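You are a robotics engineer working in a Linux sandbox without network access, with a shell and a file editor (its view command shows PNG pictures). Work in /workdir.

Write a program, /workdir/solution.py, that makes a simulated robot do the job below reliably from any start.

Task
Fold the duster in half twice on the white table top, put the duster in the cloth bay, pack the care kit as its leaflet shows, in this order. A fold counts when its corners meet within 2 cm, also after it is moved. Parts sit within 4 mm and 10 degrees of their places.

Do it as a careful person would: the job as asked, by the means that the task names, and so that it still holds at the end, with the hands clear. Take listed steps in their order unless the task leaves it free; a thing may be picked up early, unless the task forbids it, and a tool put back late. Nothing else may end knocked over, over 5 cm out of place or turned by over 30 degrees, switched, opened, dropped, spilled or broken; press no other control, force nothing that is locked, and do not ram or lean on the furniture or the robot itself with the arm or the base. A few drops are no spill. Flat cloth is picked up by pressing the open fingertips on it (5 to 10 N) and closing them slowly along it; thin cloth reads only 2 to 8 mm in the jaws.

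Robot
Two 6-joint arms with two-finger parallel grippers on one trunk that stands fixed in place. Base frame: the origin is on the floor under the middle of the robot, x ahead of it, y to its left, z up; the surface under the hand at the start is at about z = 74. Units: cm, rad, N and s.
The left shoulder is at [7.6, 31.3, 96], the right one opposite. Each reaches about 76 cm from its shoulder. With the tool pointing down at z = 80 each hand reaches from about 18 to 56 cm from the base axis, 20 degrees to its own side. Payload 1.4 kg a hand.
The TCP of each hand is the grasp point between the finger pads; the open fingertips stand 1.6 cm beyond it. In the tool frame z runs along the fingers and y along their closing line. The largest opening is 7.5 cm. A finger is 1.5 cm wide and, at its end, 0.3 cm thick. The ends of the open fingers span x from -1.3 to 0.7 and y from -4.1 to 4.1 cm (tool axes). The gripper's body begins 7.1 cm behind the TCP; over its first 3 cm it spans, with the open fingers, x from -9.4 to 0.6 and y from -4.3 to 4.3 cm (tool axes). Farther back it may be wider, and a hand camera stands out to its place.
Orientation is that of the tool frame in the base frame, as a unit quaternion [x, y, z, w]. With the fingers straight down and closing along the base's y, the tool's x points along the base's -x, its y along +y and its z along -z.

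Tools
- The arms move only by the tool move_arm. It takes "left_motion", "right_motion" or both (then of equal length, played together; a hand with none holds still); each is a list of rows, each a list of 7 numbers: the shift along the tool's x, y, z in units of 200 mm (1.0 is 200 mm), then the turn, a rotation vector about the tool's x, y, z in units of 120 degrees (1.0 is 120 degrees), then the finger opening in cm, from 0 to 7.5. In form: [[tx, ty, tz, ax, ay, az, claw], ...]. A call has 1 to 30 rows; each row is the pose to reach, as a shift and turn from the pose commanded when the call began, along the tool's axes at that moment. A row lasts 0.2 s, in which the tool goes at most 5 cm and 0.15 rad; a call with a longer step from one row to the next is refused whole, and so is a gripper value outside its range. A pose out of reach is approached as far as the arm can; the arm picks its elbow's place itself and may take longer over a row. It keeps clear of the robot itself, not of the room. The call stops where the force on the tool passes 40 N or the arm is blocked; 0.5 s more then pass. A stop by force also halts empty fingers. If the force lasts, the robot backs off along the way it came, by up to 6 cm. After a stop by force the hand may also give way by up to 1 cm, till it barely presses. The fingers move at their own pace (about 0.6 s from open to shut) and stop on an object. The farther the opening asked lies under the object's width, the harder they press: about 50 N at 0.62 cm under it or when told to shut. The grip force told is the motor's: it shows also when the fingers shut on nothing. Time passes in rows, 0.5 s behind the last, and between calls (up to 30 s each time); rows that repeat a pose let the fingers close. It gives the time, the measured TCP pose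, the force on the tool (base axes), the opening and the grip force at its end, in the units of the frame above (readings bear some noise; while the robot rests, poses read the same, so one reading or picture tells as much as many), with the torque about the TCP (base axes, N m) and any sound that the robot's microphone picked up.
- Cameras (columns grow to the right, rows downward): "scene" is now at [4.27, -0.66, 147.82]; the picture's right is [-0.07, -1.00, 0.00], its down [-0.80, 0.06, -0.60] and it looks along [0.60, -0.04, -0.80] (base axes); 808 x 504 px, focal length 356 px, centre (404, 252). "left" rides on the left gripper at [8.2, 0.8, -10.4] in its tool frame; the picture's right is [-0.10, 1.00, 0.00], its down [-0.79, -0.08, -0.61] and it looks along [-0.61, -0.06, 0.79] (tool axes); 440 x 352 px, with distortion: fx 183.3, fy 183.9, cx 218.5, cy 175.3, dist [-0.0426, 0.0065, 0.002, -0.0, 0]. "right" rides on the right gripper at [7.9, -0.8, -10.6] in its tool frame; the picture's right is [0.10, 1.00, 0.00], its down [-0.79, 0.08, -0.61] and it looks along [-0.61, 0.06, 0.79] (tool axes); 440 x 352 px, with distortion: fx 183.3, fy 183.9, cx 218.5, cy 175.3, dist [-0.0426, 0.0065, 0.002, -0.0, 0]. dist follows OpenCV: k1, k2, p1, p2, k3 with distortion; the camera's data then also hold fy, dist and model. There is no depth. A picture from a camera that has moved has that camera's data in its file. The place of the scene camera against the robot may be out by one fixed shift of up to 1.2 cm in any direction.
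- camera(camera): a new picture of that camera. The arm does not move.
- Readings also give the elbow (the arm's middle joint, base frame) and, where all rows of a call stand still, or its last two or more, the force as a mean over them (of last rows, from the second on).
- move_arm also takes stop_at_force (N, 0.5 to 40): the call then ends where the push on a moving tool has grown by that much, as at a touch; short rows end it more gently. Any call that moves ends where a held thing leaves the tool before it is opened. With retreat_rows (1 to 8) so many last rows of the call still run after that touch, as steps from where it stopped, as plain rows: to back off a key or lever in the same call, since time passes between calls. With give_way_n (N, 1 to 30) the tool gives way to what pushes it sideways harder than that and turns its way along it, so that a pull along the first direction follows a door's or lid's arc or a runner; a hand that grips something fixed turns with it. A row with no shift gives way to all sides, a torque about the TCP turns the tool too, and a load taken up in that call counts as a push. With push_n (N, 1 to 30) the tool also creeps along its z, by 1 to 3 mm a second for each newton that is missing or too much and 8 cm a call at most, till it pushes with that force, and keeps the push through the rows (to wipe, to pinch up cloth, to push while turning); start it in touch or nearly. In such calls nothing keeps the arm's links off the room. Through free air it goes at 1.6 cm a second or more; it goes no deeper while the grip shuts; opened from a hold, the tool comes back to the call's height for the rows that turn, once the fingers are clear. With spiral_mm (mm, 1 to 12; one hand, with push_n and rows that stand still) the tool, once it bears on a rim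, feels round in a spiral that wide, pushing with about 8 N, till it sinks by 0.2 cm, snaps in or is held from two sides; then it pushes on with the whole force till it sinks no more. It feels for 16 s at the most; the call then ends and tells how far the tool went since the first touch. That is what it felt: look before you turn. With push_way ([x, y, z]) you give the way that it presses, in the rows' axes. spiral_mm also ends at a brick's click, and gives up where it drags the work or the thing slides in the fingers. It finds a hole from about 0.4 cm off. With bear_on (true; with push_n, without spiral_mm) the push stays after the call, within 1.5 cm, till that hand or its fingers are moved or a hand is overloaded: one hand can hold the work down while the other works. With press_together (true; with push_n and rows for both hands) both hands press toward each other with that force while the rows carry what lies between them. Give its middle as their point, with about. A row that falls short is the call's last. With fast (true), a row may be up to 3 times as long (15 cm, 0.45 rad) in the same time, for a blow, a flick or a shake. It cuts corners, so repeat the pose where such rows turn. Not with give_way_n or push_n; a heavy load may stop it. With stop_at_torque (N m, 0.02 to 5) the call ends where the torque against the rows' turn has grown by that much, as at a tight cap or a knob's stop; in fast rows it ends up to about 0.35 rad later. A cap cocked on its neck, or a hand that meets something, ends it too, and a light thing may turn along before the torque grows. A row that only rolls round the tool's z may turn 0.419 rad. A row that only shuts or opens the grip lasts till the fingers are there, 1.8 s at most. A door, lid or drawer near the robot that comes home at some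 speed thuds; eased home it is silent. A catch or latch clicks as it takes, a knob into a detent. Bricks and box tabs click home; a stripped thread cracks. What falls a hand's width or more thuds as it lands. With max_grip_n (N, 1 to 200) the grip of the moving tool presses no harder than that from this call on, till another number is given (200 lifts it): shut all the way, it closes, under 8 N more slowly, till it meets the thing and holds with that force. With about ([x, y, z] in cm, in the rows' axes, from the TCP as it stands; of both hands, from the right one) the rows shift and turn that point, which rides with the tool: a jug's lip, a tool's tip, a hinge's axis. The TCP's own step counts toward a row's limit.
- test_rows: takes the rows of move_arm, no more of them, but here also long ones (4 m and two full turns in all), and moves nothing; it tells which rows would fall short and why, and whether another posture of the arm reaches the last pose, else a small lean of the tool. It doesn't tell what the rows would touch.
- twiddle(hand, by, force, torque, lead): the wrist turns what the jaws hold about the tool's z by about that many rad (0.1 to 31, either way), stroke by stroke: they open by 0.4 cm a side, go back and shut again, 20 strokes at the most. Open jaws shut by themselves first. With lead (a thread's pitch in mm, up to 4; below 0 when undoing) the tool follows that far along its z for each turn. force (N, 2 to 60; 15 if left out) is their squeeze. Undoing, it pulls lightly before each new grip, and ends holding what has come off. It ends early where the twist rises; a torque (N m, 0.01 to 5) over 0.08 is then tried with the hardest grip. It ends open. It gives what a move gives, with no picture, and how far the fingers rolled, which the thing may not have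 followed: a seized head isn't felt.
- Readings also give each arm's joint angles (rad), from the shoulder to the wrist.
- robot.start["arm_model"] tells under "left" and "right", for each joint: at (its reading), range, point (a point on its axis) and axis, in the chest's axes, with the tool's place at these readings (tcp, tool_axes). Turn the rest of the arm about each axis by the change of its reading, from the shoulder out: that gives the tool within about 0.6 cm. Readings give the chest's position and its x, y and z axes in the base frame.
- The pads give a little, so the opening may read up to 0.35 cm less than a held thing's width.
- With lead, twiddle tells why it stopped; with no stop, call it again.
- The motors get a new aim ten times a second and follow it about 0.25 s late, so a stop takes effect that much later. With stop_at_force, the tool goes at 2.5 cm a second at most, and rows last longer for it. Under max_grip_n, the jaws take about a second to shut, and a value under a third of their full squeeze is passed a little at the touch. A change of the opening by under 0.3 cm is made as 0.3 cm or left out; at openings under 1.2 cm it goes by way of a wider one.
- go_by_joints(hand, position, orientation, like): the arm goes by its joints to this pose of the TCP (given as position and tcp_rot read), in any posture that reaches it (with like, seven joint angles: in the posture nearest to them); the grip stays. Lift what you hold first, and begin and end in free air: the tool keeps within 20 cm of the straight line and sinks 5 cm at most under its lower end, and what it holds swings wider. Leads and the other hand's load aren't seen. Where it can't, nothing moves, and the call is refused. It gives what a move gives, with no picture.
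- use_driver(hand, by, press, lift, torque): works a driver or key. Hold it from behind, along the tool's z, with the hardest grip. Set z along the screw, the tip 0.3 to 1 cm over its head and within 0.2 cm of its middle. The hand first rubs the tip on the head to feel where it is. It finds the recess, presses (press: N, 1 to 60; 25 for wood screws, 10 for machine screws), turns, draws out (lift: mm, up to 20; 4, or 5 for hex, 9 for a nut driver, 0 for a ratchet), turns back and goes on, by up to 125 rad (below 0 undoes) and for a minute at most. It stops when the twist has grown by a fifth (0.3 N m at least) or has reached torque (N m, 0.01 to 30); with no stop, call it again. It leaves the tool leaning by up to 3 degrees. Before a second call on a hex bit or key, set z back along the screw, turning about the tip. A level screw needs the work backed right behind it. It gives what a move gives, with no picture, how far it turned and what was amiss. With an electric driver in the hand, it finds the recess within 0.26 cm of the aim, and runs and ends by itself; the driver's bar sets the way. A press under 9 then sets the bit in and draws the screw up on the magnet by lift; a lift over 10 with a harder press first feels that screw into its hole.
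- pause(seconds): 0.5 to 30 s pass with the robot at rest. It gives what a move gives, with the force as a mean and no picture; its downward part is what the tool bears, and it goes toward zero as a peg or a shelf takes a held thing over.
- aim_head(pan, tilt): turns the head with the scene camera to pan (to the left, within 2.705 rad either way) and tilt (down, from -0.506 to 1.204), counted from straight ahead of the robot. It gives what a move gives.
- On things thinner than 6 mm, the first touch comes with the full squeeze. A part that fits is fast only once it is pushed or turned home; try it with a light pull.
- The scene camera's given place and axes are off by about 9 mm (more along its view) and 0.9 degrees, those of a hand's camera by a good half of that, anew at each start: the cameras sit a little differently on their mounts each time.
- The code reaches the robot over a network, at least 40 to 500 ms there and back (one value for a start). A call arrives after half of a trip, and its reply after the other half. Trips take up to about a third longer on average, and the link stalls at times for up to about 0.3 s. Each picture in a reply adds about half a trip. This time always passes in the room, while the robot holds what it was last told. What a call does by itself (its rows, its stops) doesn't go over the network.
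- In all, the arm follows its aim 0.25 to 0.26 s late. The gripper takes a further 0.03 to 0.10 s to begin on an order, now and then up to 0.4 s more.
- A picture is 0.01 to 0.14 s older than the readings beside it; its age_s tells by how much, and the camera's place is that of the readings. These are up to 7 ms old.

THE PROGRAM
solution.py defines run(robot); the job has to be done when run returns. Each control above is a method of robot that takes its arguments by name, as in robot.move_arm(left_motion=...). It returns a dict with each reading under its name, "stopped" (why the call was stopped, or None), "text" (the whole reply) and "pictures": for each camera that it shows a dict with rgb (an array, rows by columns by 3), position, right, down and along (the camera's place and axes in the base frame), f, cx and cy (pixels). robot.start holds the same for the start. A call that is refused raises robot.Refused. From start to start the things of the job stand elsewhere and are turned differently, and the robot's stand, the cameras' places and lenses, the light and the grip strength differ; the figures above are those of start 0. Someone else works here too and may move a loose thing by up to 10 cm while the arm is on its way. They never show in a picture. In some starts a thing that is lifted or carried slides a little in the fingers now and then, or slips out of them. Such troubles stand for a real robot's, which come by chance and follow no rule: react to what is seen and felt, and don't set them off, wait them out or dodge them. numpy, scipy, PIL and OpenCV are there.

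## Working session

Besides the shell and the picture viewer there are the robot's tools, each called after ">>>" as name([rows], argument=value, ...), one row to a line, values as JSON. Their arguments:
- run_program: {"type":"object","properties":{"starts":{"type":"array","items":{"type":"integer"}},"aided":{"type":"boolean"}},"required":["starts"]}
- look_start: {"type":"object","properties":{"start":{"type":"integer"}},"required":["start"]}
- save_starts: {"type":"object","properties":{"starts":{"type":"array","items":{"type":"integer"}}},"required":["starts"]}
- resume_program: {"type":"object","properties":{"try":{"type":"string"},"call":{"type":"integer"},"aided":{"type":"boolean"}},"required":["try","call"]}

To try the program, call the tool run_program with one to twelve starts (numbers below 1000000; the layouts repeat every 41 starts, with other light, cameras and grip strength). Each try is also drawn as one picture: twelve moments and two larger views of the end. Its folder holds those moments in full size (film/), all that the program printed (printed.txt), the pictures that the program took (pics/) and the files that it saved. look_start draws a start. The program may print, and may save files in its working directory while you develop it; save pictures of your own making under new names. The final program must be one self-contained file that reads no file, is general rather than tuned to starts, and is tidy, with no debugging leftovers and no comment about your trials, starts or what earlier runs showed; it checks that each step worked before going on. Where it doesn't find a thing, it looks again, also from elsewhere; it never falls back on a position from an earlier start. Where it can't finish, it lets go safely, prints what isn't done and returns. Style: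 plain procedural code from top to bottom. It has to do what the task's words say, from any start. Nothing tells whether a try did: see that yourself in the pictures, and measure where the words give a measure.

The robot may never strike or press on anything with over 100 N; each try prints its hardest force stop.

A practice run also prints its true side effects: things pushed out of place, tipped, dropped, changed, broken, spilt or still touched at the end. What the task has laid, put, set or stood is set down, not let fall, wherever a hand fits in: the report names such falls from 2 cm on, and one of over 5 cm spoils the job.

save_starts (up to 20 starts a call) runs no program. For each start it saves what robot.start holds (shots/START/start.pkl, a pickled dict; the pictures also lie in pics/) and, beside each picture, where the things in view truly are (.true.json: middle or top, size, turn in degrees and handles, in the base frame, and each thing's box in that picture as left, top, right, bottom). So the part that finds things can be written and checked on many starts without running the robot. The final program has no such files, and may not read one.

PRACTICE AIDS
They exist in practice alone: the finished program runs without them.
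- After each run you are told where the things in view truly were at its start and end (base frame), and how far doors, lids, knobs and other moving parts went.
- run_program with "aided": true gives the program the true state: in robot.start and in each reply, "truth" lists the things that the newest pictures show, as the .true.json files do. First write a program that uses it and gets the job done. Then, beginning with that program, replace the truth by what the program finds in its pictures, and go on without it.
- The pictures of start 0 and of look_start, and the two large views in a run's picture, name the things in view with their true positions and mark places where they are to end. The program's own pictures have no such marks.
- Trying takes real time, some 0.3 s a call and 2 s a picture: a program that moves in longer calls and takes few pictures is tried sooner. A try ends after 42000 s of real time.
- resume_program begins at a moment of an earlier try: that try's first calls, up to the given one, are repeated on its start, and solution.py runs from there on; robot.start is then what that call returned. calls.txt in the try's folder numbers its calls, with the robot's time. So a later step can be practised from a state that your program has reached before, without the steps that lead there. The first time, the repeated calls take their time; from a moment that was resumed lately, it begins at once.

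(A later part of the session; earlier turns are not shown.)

```bash
cd /workdir; ls dev; wc -l dev/a_core.py dev/b_cal.py dev/c_see.py dev/d_parts.py dev/dbg2.py dev/cl2.py
```

```text
a_core.py
b_cal.py
c_see.py
cl0.py
cl1.py
cl2.py
core0.py
core1.py
d_parts.py
dbg0.py
dbg1.py
dbg2.py
dz.py
e1.py
e2.py
e3.py
e4.py
e5.py
e6.py
e7.py
e8.py
k1.py
k10.py
k11.py
k12.py
k2.py
k3.py
k4.py
k5.py
k6.py
k7.py
k8.py
k9.py
m16.py
p1.py
p2.py
p3.py
p4.py
p5.py
show.py
t2.py
t3.py
t4.py
t5.py
t6.py
t7.py
t8.py
t9.py
t_ik.py
vis0.py
zoom.py
  364 dev/a_core.py
  155 dev/b_cal.py
  283 dev/c_see.py
  430 dev/d_parts.py
   44 dev/dbg2.py
  151 dev/cl2.py
 1427 total
```

```bash
cd /workdir; cat dev/a_core.py
```

```text
"""Folds the duster twice, puts it in the cloth bay and packs the care kit."""
import math
import re

import cv2
import numpy as np
from scipy.optimize import linear_sum_assignment
from scipy.spatial.transform import Rotation

# Lengths are in cm and angles in rad. Poses are (position, axes) in the base frame, corrected by the calibration.
TABLE_Z = 74.0
OPEN = 7.5
UP = np.array([0.0, 0.0, 1.0])
SIDE = {"left": 1.0, "right": -1.0}
TIP = np.array([0.0, 0.0, 1.6])
FINGERS_DOWN = np.diag([-1.0, 1.0, -1.0])

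# The arms' build: a yaw joint on a column, three pitch joints, a side joint and a roll joint.
BASE = {"left": np.array([6.0, 30.0, 96.0]), "right": np.array([6.0, -30.0, 96.0])}
WRIST_IN_TOOL = np.array([-4.4, 0.0, -16.64])
UPPER, FORE, WRIST_LINK, SHOULDER_OUT, FORE_BEND = 26.4, 25.22, 7.39, 2.0, 0.2404
LOW = np.array([-2.58, -1.53, 0.55, -1.535, -1.535, -2.059])
HIGH = np.array([2.58, 2.05, 3.054, 1.535, 1.535, 2.059])

S = {}


class Failed(Exception):
    """A step could not be done."""


# ---------------------------------------------------------------- geometry

def rot(v):
    return cv2.Rodrigues(np.array(v, float))[0]


def rotvec(m):
    return Rotation.from_matrix(m).as_rotvec()


def norm(v):
    return float(np.linalg.norm(v))


def unit(v):
    v = np.asarray(v, float)
    return v / (np.linalg.norm(v, axis=-1, keepdims=True) + 1e-12)


def wrap(angle, period=2 * math.pi):
    return (angle + period / 2) % period - period / 2


def at(xy, z):
    return np.array([xy[0], xy[1], z], float)


def heading(angle):
    return np.array([math.cos(angle), math.sin(angle)])


def angle_of(v):
    return math.atan2(v[1], v[0])


def left_of(v):
    return np.array([-v[1], v[0]])


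def chain(a, b):
    return a[0] + a[1] @ b[0], a[1] @ b[1]


def inverse(a):
    return -a[1].T @ a[0], a[1].T


def raised(pose, height):
    return pose[0] + UP * height, pose[1]


def turned(pose, angle):
    return pose[0], pose[1] @ rot([0, 0, angle])


def nudged(pose, change):
    return pose[0] + change[:3], rot(change[3:6]) @ pose[1]


def robust_fit(errors, x, spread, scales):
    """Finds the x near zero (within about spread) that makes most of the errors small; scales narrow down."""
    x, spread = np.array(x, float), np.asarray(spread, float)
    for scale in scales:
        error = errors(x)
        slope = np.stack([(errors(x + 1e-5 * step) - error) / 1e-5 for step in np.eye(len(x))], 1)
        change = np.zeros(len(x))
        for _ in range(6):
            weighted = slope.T / (scale ** 2 + (error + slope @ change) ** 2)
            change = -np.linalg.solve(weighted @ slope + np.diag(spread ** -2), weighted @ error + x / spread ** 2)
        x += change
    return x


# ---------------------------------------------------------------- the arms' kinematics

def tool(yaw=0.0, pitch=0.0, roll=0.0):
    """Fingers down, then leaning towards the heading yaw by pitch; they close across that heading."""
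    return rot([0, 0, yaw]) @ rot([0, -pitch, 0]) @ rot([roll, 0, 0]) @ FINGERS_DOWN


def bearing(hand, p):
    return angle_of(np.asarray(p, float)[:2] - BASE[hand][:2])


def wrist_axes(angles):
    return rot([0, angles[0] - math.pi, 0]) @ rot([angles[1], 0, 0]) @ FINGERS_DOWN @ rot([0, 0, angles[2]])


def wrist_angles(hand, p, R):
    local = rot([0, 0, -bearing(hand, p + R @ WRIST_IN_TOOL)]) @ R
    z = local[:, 2]
    link = unit([z[0], 0, z[2]])
    x = np.array([link[2], 0, -link[0]])
    return np.array([math.atan2(link[0], link[2]) % (2 * math.pi), math.asin(np.clip(z[1], -1, 1)),
                     math.atan2(np.cross(x, local[:, 0]) @ z, x @ local[:, 0])])


def wrist_pose(hand, p, angles):
    local = wrist_axes(angles)
    across = -(local @ WRIST_IN_TOOL)[1] / max(norm((p - BASE[hand])[:2]), 1e-6)
    return rot([0, 0, bearing(hand, p) - math.asin(np.clip(across, -1, 1))]) @ local


def joints_for(hand, p, R):
    w = p + R @ WRIST_IN_TOOL - BASE[hand]
    aim, side, roll = wrist_angles(hand, p, R)
    out = norm(w[:2]) - WRIST_LINK * math.sin(aim) - SHOULDER_OUT
    high = w[2] - WRIST_LINK * math.cos(aim)
    bend = math.acos(np.clip((out ** 2 + high ** 2 - UPPER ** 2 - FORE ** 2) / (2 * UPPER * FORE), -1, 1))
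    shoulder = math.atan2(out, high) - math.atan2(FORE * math.sin(bend), UPPER + FORE * math.cos(bend))
    elbow = bend + FORE_BEND
    return np.array([angle_of(w), shoulder, elbow, wrap(aim - shoulder - elbow), side, roll])


def pose_for(hand, q):
    links = ((UPPER, q[1]), (FORE, q[1] + q[2] - FORE_BEND), (WRIST_LINK, q[1] + q[2] + q[3]))
    wrist = [SHOULDER_OUT + sum(size * math.sin(a) for size, a in links), 0,
             sum(size * math.cos(a) for size, a in links)]
    turn = rot([0, 0, q[0]])
    R = turn @ wrist_axes([q[1] + q[2] + q[3], q[4], q[5]])
    return BASE[hand] + turn @ wrist - R @ WRIST_IN_TOOL, R


def true_pose(hand, read):
    """Where the tool really is when the motors read this pose."""
    fix = S["fix"][hand]
    return chain(chain(fix["base"], pose_for(hand, joints_for(hand, *read) + fix["joints"])), fix["tool"])


def motor_joints(hand, p, R):
    fix = S["fix"][hand]
    return joints_for(hand, *chain(chain(inverse(fix["base"]), (p, R)), inverse(fix["tool"]))) - fix["joints"]


def margin(hand, p, R):
    """How far the nearest joint is from its limit at this pose; below zero it is out of reach."""
    q = motor_joints(hand, p, R)
    return float(min((q - LOW).min(), (HIGH - q).min()))


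# ---------------------------------------------------------------- moving

def note(reply):
    S["last"] = reply
    for hand in SIDE:
        S["read"][hand] = (np.array(reply[hand + "_position"], float),
                           Rotation.from_quat(reply[hand + "_tcp_rot"]).as_matrix())
        S["pose"][hand] = true_pose(hand, S["read"][hand])
    return reply


def resync(*hands):
    """Takes the pose that a hand has reached as the one commanded."""
    for hand in hands:
        S["sent"][hand], S["aim"][hand] = S["read"][hand], S["pose"][hand]


def gap(hand):
    return S["last"][hand + "_finger_gap"]


def row_of(step, opening):
    return [float(v) for v in (*step[0] / 20, *rotvec(step[1]) / math.radians(120), opening)]


def play(frames, **options):
    """Runs rows given as {hand: (position, axes, opening)}; tells whether all of them ran in full."""
    for first in range(0, len(frames), 30):
        chunk = frames[first:first + 30]
        motions, sent = {}, {}
        for hand in chunk[0]:
            motions[hand + "_motion"] = []
            for p, R, opening in (frame[hand] for frame in chunk):
                sent[hand] = pose_for(hand, motor_joints(hand, p, R))
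                motions[hand + "_motion"].append(row_of(chain(inverse(S["sent"][hand]), sent[hand]), opening))
        reply = note(S["robot"].move_arm(**motions, **options))
        whole = not reply["stopped"]
        for hand, (p, R, opening) in chunk[-1].items():
            short = hand + " hand out of reach" in reply["text"]
            whole = whole and not short
            S["grip"][hand], S["sent"][hand], S["aim"][hand] = opening, sent[hand], (p, R)
            if reply["stopped"] or short or "push_n" in options:
                resync(hand)
        if not whole:
            print("   PLAY", reply["stopped"], [l for l in reply["text"].split("\n") if "out of reach" in l])  # DEV
            return False
    return True


def rows_through(frames, step=4.6):
    """Fills in rows between frames so that no hand passes the limits of a row."""
    last = {hand: S["aim"][hand] for hand in frames[0]}
    rows = []
    for frame in frames:
        turns = {hand: rotvec(last[hand][1].T @ frame[hand][1]) for hand in frame}
        count = max(1, *(math.ceil(max(norm(frame[hand][0] - last[hand][0]) / step, norm(turns[hand]) / 0.135))
                         for hand in frame))
        for share in np.arange(1, count + 1) / count:
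            rows.append({hand: (last[hand][0] + (p - last[hand][0]) * share,
                                last[hand][1] @ rot(turns[hand] * share), opening)
                         for hand, (p, _, opening) in frame.items()})
        last = {hand: frame[hand][:2] for hand in frame}
    return rows


def reachable_pose(hand, p, angles):
    """The pose with these wrist angles, the fingers leaning outwards as much as the reach needs."""
    for lean in np.arange(0, 1.5, 0.02):
        R = wrist_pose(hand, p, angles - [lean, 0, 0])
        if margin(hand, p, R) > 0.02:
            return R
    return wrist_pose(hand, p, angles)


def frames_along(ways, step=4.0):
    """Frames that take each hand through its list of (position, axes); the hands pass their way points together."""
    last = {hand: (S["aim"][hand][0], wrist_angles(hand, *S["aim"][hand])) for hand in ways}
    frames = []
    for goals in zip(*ways.values()):
        goals = {hand: (p, wrist_angles(hand, p, R)) for hand, (p, R) in zip(ways, goals)}
        count = max(1, *(math.ceil(max(norm(p - last[hand][0]) / step, np.abs(a - last[hand][1]).max() / 0.115))
                         for hand, (p, a) in goals.items()))
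        for share in np.arange(1, count + 1) / count:
            frame = {}
            for hand, (p, angles) in goals.items():
                p0, angles0 = last[hand]
                between = p0 + (p - p0) * share
                frame[hand] = (between, reachable_pose(hand, between, angles0 + (angles - angles0) * share),
                               S["grip"][hand])
            frames.append(frame)
        last = goals
    return frames


def travel(ways, step=4.0, **options):
    return play(rows_through(frames_along(ways, step)), **options)


def accepted(hand, poses):
    """Asks the robot whether the hand could take the last two of these poses without meeting the robot itself."""
    steps = (chain(inverse(S["sent"][hand]), pose_for(hand, motor_joints(hand, *pose))) for pose in poses)
    text = S["robot"].test_rows(**{hand + "_motion": [row_of(step, S["grip"][hand]) for step in steps]})["text"]
    short = re.search(r"fall short: row ([\d, ]+)", text)
    return not short or max(int(row) for row in re.findall(r"\d+", short.group(1))) < len(poses) - 1


def straight(hand, p, R=None, step=3.0, rest=0, **options):
    """Moves in a straight line without changing the lean for the sake of reach."""
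    frame = {hand: (np.asarray(p, float), S["aim"][hand][1] if R is None else R, S["grip"][hand])}
    return play(rows_through([frame], step) + [frame] * rest, **options)


def set_grip(hands, openings, **options):
    return play([{hand: (*S["aim"][hand], opening) for hand in hands} for opening in openings], **options)


def park(*hands):
    """Lifts the hands and takes them to the sides, out of the scene camera's way."""
    ways = {}
    for hand in hands:
        p, R = S["aim"][hand]
        ways[hand] = [(at(p, max(p[2], 94.0)), R),
                      (np.array([22.0, 52.0 * SIDE[hand], 100.0]), tool(0.9 * SIDE[hand], 0.1))]
    travel(ways)


# ---------------------------------------------------------------- cameras

def camera_of(shot):
    axes = np.array([shot["right"], shot["down"], shot["along"]], float).T
    return {"pose": (np.array(shot["position"], float), Rotation.from_matrix(axes).as_matrix()),
            "f": np.array([shot["f"], shot.get("fy", shot["f"])], float),
            "c": np.array([shot["cx"], shot["cy"]], float),
            "dist": np.array(shot.get("dist", np.zeros(5)), float), "rgb": np.asarray(shot["rgb"], np.uint8)}


def raw_picture(name):
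    reply = S["robot"].camera(camera=name)
    S["truth"] = {t["name"]: t for t in reply.get("truth", [])}  # DEV
    return dict(camera_of(reply["pictures"][name]), name=name, gap=gap(name) if name in SIDE else None)


def calibrated(cam):
    """The same picture with the camera's true pose; of a hand's camera also with the tool's pose at that moment."""
    fix = S["fix"][cam["name"]]
    if cam["name"] == "scene":
        return dict(cam, pose=nudged(cam["pose"], fix))
    held_at = true_pose(cam["name"], chain(cam["pose"], inverse(fix["told mount"])))
    return dict(cam, pose=chain(held_at, fix["mount"]), tool=held_at)


def picture(name):
    return calibrated(raw_picture(name))


def distort(xy, k):
    x, y = xy[..., 0], xy[..., 1]
    r2 = np.minimum(x * x + y * y, 3.5)
    radial = 1 + r2 * (k[0] + r2 * (k[1] + r2 * k[4]))
    return np.stack([x * radial + 2 * k[2] * x * y + k[3] * (r2 + 2 * x * x),
                     y * radial + k[2] * (r2 + 2 * y * y) + 2 * k[3] * x * y], -1)


def project(cam, points):
    q = (np.asarray(points, float) - cam["pose"][0]) @ cam["pose"][1]
    return distort(q[..., :2] / np.maximum(q[..., 2:], 0.01), cam["dist"]) * cam["f"] + cam["c"]


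def sights(cam, pixels):
    """The unit rays through these pixels in the camera's own axes."""
    seen = (np.asarray(pixels, float) - cam["c"]) / cam["f"]
    xy = seen.copy()
    for _ in range(8):
        xy += seen - distort(xy, cam["dist"])
    return unit(np.concatenate([xy, np.ones_like(xy[..., :1])], -1))


def on_plane(cam, pixels, z):
    p, R = cam["pose"]
    rays = sights(cam, pixels) @ R.T
    return p + rays * ((z - p[2]) / np.minimum(rays[..., 2], -1e-3))[..., None]


def sample(image, pixels, outside=None):
    """The image's values at these pixels; beyond its border outside, or else the border's."""
    pixels = np.clip(pixels, -1e4, 1e4).astype(np.float32)
    flat = pixels.reshape(-1, 2)
    padded = np.zeros((-(-len(flat) // 256) * 256, 2), np.float32)
    padded[:len(flat)] = flat
    border = cv2.BORDER_REPLICATE if outside is None else cv2.BORDER_CONSTANT
    values = cv2.remap(image, padded.reshape(-1, 256, 2), None, cv2.INTER_LINEAR, borderMode=border,
                       borderValue=[outside or 0] * 4)
    return values.reshape(-1, *image.shape[2:])[:len(flat)].reshape(pixels.shape[:-1] + image.shape[2:])
```

```bash
cd /workdir; cat dev/c_see.py
```

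```text
# ---------------------------------------------------------------- shapes

# Colours against the table's white: log red/green, log green/blue and log brightness, then their tolerances.
COLOURS = {"red": (0.95, 0.05, -0.9, 0.25, 0.12, 0.6), "green": (-0.52, 0.45, -0.9, 0.2, 0.18, 0.6),
           "amber": (0.46, 0.52, -1.0, 0.11, 0.14, 0.5), "cork": (0.245, 0.375, -0.45, 0.06, 0.08, 0.5),
           "brown": (0.29, 0.19, -1.15, 0.09, 0.08, 0.4), "black": (0.0, -0.03, -1.35, 0.07, 0.08, 0.35),
           "yellow": (0.19, 0.87, -0.5, 0.08, 0.2, 0.6), "cream": (0.07, 0.15, -0.5, 0.07, 0.09, 0.5),
           "white": (0.0, 0.025, -0.15, 0.06, 0.06, 0.55), "foam": (-0.15, 0.08, -1.2, 0.1, 0.1, 0.45),
           "card": (0.3, 0.35, -0.6, 0.1, 0.12, 0.6)}

# Along a finger: z, the x of its back and its thickness, in tool axes.
FINGER = [(1.6, -0.9, 0.25), (0.0, -2.0, 0.45), (-1.0, -2.6, 0.65), (-2.0, -3.3, 1.1), (-3.0, -4.0, 1.55),
          (-4.0, -4.7, 1.95), (-5.0, -5.5, 2.3), (-6.0, -6.3, 2.7), (-7.0, -7.0, 3.0)]


def shape_of(size, is_round, edges, skin):
    """edges: (point, direction, normal, other normal, is a crease); skin: (point, normal, colour)."""
    return {"size": np.array(size), "round": is_round, "edges": [np.array(column) for column in zip(*edges)],
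            "skin": [np.array(column) for column in zip(*skin)]}


def box_shape(size, colour):
    half, axes, edges, skin = np.array(size) / 2, np.eye(3), [], []
    for i, j, k in ((0, 1, 2), (1, 2, 0), (2, 0, 1)):
        count = max(3, round(size[i] * 1.2))
        for a in (1, -1):
            for b in (1, -1):
                edges += [(half * (a * axes[j] + b * axes[k] + t * axes[i]), axes[i], a * axes[j], b * axes[k], True)
                          for t in np.linspace(-1, 1, 2 * count + 1)[1::2] * 0.9]
                skin += [(half * (a * axes[i] + 0.45 * b * axes[j] + t * axes[k]), a * axes[i], colour)
                         for t in (-0.5, 0.5)]
    return shape_of(size, False, edges, skin)


def round_shape(sections):
    """A body of revolution from (lower z, its radius, upper z, its radius, colour), bottom first."""
    height, width, edges, skin = sections[-1][2], 2 * max(section[1] for section in sections), [], []
    for n in range(24):
        out, before, after = (at(heading((n + d) * math.pi / 12), 0) for d in (0, -0.5, 0.5))
        for k, (z0, r0, z1, r1, colour) in enumerate(sections):
            low, high = out * r0 + UP * (z0 - height / 2), out * r1 + UP * (z1 - height / 2)
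            slope = UP * (r0 - r1) / (z1 - z0)
            count = max(2, round((z1 - z0) * 1.2))
            edges += [(low + (high - low) * t, unit(high - low), before + slope, after + slope, False)
                      for t in np.linspace(0, 1, 2 * count + 1)[1::2]]
            if k == 0 or colour != sections[k - 1][4]:
                edges.append((low, np.cross(UP, out), out, -UP if k == 0 else out, True))
            if n % 3 == 0:
                skin.append(((low + high) / 2, unit(out + slope), colour))
        edges.append((high, np.cross(UP, out), out, UP, True))
        if n % 4 == 0:
            skin.append((high - out * r1 / 2, UP, colour))
    return shape_of((width, width, height), True, edges, skin)


# The kit's parts in the leaflet's order, with the frame at their middle and z along their upright axis.
PARTS = {"pot": round_shape([(0, 1.6, 3.9, 1.6, "white"), (4.0, 1.47, 5.8, 1.47, "red")]),
         "tin": round_shape([(0, 2.87, 4.6, 2.9, "green")]),
         "bottle": round_shape([(0, 2.17, 2.0, 2.17, "amber"), (2.0, 2.18, 7.3, 2.18, "cream"),
                                (7.3, 2.25, 9.6, 1.05, "amber"), (9.65, 1.22, 11.2, 1.22, "black")]),
         "cork": box_shape((5.7, 2.7, 7.5), "cork"),
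         **{colour: box_shape((1.9, 1.9, 6.0), colour) for colour in ("black", "brown", "yellow", "white")}}
STICKS = ("black", "brown", "yellow", "white")

# The caddy, with its frame on the table under its middle and x towards the cloth bay.
FOAM_Z, RIM_Z, FLOOR_Z = 3.05, 3.4, 0.4
CADDY_HALF, BAY_X, BAY_HALF = np.array([17.35, 11.0]), 6.35, 10.6
ROUND_POCKETS = {"bottle": (-8.7, 6.8, 2.3), "tin": (-8.7, 0.0, 3.0), "pot": (-8.7, -6.8, 1.7)}
FRONT_ROW_X, STICK_POCKETS_Y, LABEL_X = -14.93, (9.15, 5.45, -5.45, -9.15), -16.69


def caddy_shape():
    edges, skin = [], []

    def outline(x, y, half_x, half_y, z, spacing, sides=(0, 1, 2, 3)):
        for side in sides:
            out = at(heading(side * math.pi / 2), 0)
            along = np.cross(UP, out)
            count = max(2, round(2 * (half_x if side % 2 else half_y) / spacing))
            for t in np.linspace(-1, 1, 2 * count + 1)[1::2] * 0.92:
                edges.append(([x, y, z] + (out + t * along) * [half_x, half_y, 0], along, UP, UP, True))

    for x, y, radius in ROUND_POCKETS.values():
        for out in (at(heading(n * math.pi / 12), 0) for n in range(24)):
            edges.append(([x, y, FOAM_Z] + out * radius, np.cross(UP, out), UP, UP, True))
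    outline(FRONT_ROW_X, 0, 1.41, 2.96, FOAM_Z, 0.7)
    for y in STICK_POCKETS_Y:
        outline(FRONT_ROW_X, y, 1.01, 1.01, FOAM_Z, 0.65)
        outline(LABEL_X, y, 0.55, 1.33, FOAM_Z, 0.65, (0, 1, 3))
    outline(BAY_X, 0, 11.0, 11.0, RIM_Z, 1.3, (0, 1, 3))
    outline(BAY_X, 0, BAY_HALF, BAY_HALF, RIM_Z, 1.3)
    outline(-11.0, 0, 6.35, 11.0, FOAM_Z, 1.1, (1, 2, 3))
    for y in np.linspace(-10, 10, 7):
        skin += [([x, y, FOAM_Z], UP, "foam") for x in (-5.2, -12.3, -13.2)]
        skin += [([x, y, RIM_Z], UP, "card") for x in (-3.5, 6.0, 16.0)]
    return shape_of((34.7, 22.0, RIM_Z), False, edges, skin)


CADDY = caddy_shape()


def finger_points(opening, side):
    return np.array([[x, side * (opening / 2 + y), z] for z, back, thick in FINGER
                     for x in np.linspace(0.7, back, 4) for y in (0, thick)])


# ---------------------------------------------------------------- seeing things

def studied(cam):
    """Adds to a picture what the searches need: what its own gripper hides, its colours and its edges."""
    rgb, hidden = cam["rgb"], np.zeros(cam["rgb"].shape[:2], np.uint8)
    if cam["name"] in SIDE:
        mounted = dict(cam, pose=S["fix"][cam["name"]]["mount"])
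        below = int(project(mounted, [0.7, 0, -5.5])[1])
        hidden[below:] = S["own gripper"][cam["name"]][below:]
        for side in (1, -1):
            cv2.fillPoly(hidden, [cv2.convexHull(np.int32(project(mounted, finger_points(cam["gap"], side)) + 0.5))], 1)
        hidden = cv2.dilate(hidden, np.ones((7, 7), np.uint8))
    table = np.stack(np.meshgrid(np.arange(20.0, 75, 1.5), np.arange(-65.0, 45, 1.5), TABLE_Z), -1).reshape(-1, 3)
    seen = sample(rgb * (1 - hidden[..., None]), project(cam, table), 0).astype(float)
    seen = seen[(seen.min(1) > 0.68 * seen.max(1)) & (seen.min(1) > 0.6 * np.percentile(seen.min(1), 99))]
    logs = np.log((rgb + 6.0) / ((np.median(seen, 0) if len(seen) > 8 else np.full(3, 165.0)) + 6)).astype(np.float32)
    root = np.sqrt(rgb.astype(np.float32) + 4)
    soft = cv2.GaussianBlur(root, (0, 0), 0.9)
    across, down = cv2.Sobel(soft, -1, 1, 0, scale=1 / 8), cv2.Sobel(soft, -1, 0, 1, scale=1 / 8)
    return dict(cam, free=1 - hidden, root=root, likeness={},
                tones=np.dstack([logs[..., 0] - logs[..., 1], logs[..., 1] - logs[..., 2], logs.mean(2)]),
                slopes=np.dstack([(across ** 2).sum(2), (across * down).sum(2), (down ** 2).sum(2)]))


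def look(name):
    return studied(picture(name))


def likeness(view, colour):
    """For each pixel, from 0 to 1, how well it has this colour."""
    if colour not in view["likeness"]:
        centre, tolerance = np.float32(COLOURS[colour]).reshape(2, 3)
        view["likeness"][colour] = np.exp(-0.5 * (((view["tones"] - centre) / tolerance) ** 2).sum(2))
    return view["likeness"][colour]


def edges_seen(shape, view, places, R):
    """For the shape at each of the places: its edge points, their pixels and normals, and which of them show."""
    points, directions, normals, others, crease = shape["edges"]
    points = places[:, None] + points @ R.T
    to_camera = view["pose"][0] - points
    first, second = ((to_camera * (n @ R.T)).sum(-1) > 0 for n in (normals, others))
    pixels = project(view, points)
    along = unit(project(view, points + 0.05 * directions @ R.T) - pixels)
    shows = ((first != second) | (first & crease)) & (sample(view["free"], pixels, 0) > 0)
    return points, pixels, along[..., ::-1] * [-1, 1], shows


def support(shape, views, places, R):
    """For each of the places, from 0 to 1, how well the pictures show the shape's edges and colours there."""
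    sums = np.zeros((4, len(places)))
    for view in views:
        _, pixels, normals, shows = edges_seen(shape, view, places, R)
        slopes, nx, ny = sample(view["slopes"], pixels), normals[..., 0], normals[..., 1]
        square = slopes[..., 0] * nx * nx + 2 * slopes[..., 1] * nx * ny + slopes[..., 2] * ny * ny
        total = slopes[..., 0] + slopes[..., 2]
        sums[:2] += [(shows * (square / (total + 0.015)) ** 3).sum(1), shows.sum(1)]
        points, normals, colours = shape["skin"]
        points = places[:, None] + points @ R.T
        pixels = project(view, points)
        shows = ((unit(view["pose"][0] - points) * (normals @ R.T)).sum(-1) > 0.2) & (sample(view["free"], pixels, 0) > 0)
        for colour in set(colours):
            some = colours == colour
            sums[2] += (sample(likeness(view, colour), pixels[:, some]) * shows[:, some]).sum(1)
        sums[3] += shows.sum(1)
    return sums[0] / (sums[1] + 5) * np.minimum(1, sums[2] / (sums[3] + 1) / 0.5)


def nearest_edges(view, pixels, normals, reach):
    """Looks along each normal for the picture's edge; gives its pixel and whether there is one."""
    steps = np.arange(-reach - 1, reach + 1.01, 0.5)
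    lines = pixels[:, None] + steps[:, None] * normals[:, None]
    profile = sum(sample(view["root"], lines + k * normals[:, None, ::-1] * [1, -1]) for k in (-1, 0, 1)) / 3
    slope, steps = np.linalg.norm(profile[:, 2:] - profile[:, :-2], axis=2), steps[1:-1]
    peaks = (slope[:, 1:-1] >= slope[:, 2:]) & (slope[:, 1:-1] >= slope[:, :-2])
    best = np.argmax(peaks * np.sqrt(slope[:, 1:-1]) * np.exp(-0.5 * (steps[1:-1] / reach) ** 2), 1) + 1
    before, top, after = (slope[np.arange(len(best)), best + k] for k in (-1, 0, 1))
    offset = steps[best] + 0.25 * np.clip((before - after) / np.minimum(before - 2 * top + after, -1e-6), -1, 1)
    return pixels + offset[:, None] * normals, (top > 0.15) & peaks.any(1)


def fit_pose(shape, views, pose, spread, reaches=(5, 3, 2, 1.5)):
    """Shifts and turns the pose, by about spread (x, y, z and three turns), till the shape's edges fit."""
    change = np.zeros(6)
    for reach in reaches:
        p, R = nudged(pose, change)
        targets = []
        for view in views:
            _, pixels, normals, shows = (a[0] for a in edges_seen(shape, view, p[None], R))
            if shows.sum() > 5:
                found, good = nearest_edges(view, pixels[shows], normals[shows], reach)
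                targets.append((view, shape["edges"][0][shows][good], found[good], normals[shows][good]))

        def errors(x):
            place, axes = nudged(pose, x)
            return np.concatenate([((project(view, place + points @ axes.T) - found) * normals).sum(1)
                                   for view, points, found, normals in targets])

        if targets:
            change = robust_fit(errors, change, np.maximum(spread, 1e-5), (reach / 3,))
    return nudged(pose, change)


def grid(low, high, step):
    return np.stack(np.meshgrid(*(np.arange(a, b + 1e-6, step) for a, b in zip(low, high))), -1).reshape(-1, 2)


def best_pose(shape, views, spots, z, turns):
    """Tries the shape at these spots in each of the turns and polishes the best. Gives its support and pose."""
    places = np.column_stack([spots, np.full(len(spots), z)])
    scores = np.array([support(shape, views, places, R) for R in turns])
    best = (0.0, None)
    for index in np.argsort(-scores, axis=None)[:4]:
        turn, place = divmod(index, len(spots))
        upright = shape["round"] and turns[turn][2, 2] > 0.5
        p, R = fit_pose(shape, views, (places[place], turns[turn]), [1, 1, 0, 0, 0, 0 if upright else 0.3], (3, 2, 1.5))
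        best = max(best, (float(support(shape, views, p[None], R)[0]), (p, R)), key=lambda pair: pair[0])
    return best


def stances(name, fallen):
    """The ways in which a part can rest on the table: the height of its middle, and its axes at all headings."""
    shape = PARTS[name]
    if not fallen:
        period = math.pi if name == "cork" else math.pi / 2
        yaws = [0.0] if shape["round"] else np.arange(0, period, math.pi / 10)
        return [(shape["size"][2] / 2, [rot([0, 0, yaw]) for yaw in yaws])]
    yaws = np.arange(0, 2 * math.pi if shape["round"] else math.pi, math.pi / 12)
    return [(shape["size"][down] / 2, [rot([0, 0, yaw]) @ rot(math.pi / 2 * np.eye(3)[1 - down]) for yaw in yaws])
            for down in ((0, 1) if name == "cork" else (0,))]


def likely_spots(name, views, spots, z, count):
    """The spots over which, at height z, the pictures most show the part's own colour and not a wide patch of it."""
    colour = {"pot": "red", "tin": "green", "bottle": "amber"}.get(name, name)
    votes, seen = np.zeros(len(spots)), np.ones(len(spots))
    for view in views:
        like = likeness(view, colour)
        if name == "white":
            light = view["tones"][..., 2]
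            around = cv2.medianBlur(np.uint8(np.clip(128 + 100 * light, 0, 255)), 31) / np.float32(100) - 1.28
            like = like * cv2.GaussianBlur(np.minimum(np.abs(light - around), 0.15), (0, 0), 2)
        like = like - 0.8 * cv2.blur(like, (41, 41))
        for height in z:
            pixels = project(view, np.column_stack([spots, np.full(len(spots), height)]))
            free = sample(view["free"], pixels, 0)
            votes += free * sample(like, pixels)
            seen += free
    return spots[np.argsort(-votes / seen)[:count]]


def find_part(name, views, spots, fallen=False):
    """The best pose of the part at one of the spots, with its support."""
    best = (0.0, None)
    for half, turns in stances(name, fallen):
        heights = [half] if fallen else {"pot": [4.6, 5.6], "bottle": [6.3, 7.3]}.get(name, [0.4 * half, half, 1.9 * half])
        count = (500 if name in ("white", "bottle") else 120) * (2 if fallen else 1)
        tried = likely_spots(name, views, spots, TABLE_Z + np.array(heights), count)
        best = max(best, best_pose(PARTS[name], views, tried, TABLE_Z + half, turns), key=lambda pair: pair[0])
    return best


def find_caddy(views):
    """The caddy's pose and its support; its dark foam and its card bay tell where to try it."""
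    spots = grid((18, -75), (80, 20), 1.5)
    points, _, colours = CADDY["skin"]
    best = (-1.0, None, None)
    for yaw in np.arange(-0.6, 0.61, 0.1):
        places = np.column_stack([spots, np.full(len(spots), TABLE_Z)])[:, None] + points @ rot([0, 0, yaw]).T
        votes = sum(sample(likeness(view, colour), project(view, places[:, colours == colour]), 0).sum(1)
                    for view in views for colour in set(colours))
        best = max(best, (votes.max(), spots[votes.argmax()], yaw), key=lambda entry: entry[0])
    _, spot, yaw = best
    return best_pose(CADDY, views, grid(spot - 2.4, spot + 2.4, 0.4), TABLE_Z,
                     [rot([0, 0, yaw + turn]) for turn in np.arange(-0.12, 0.121, 0.03)])
```

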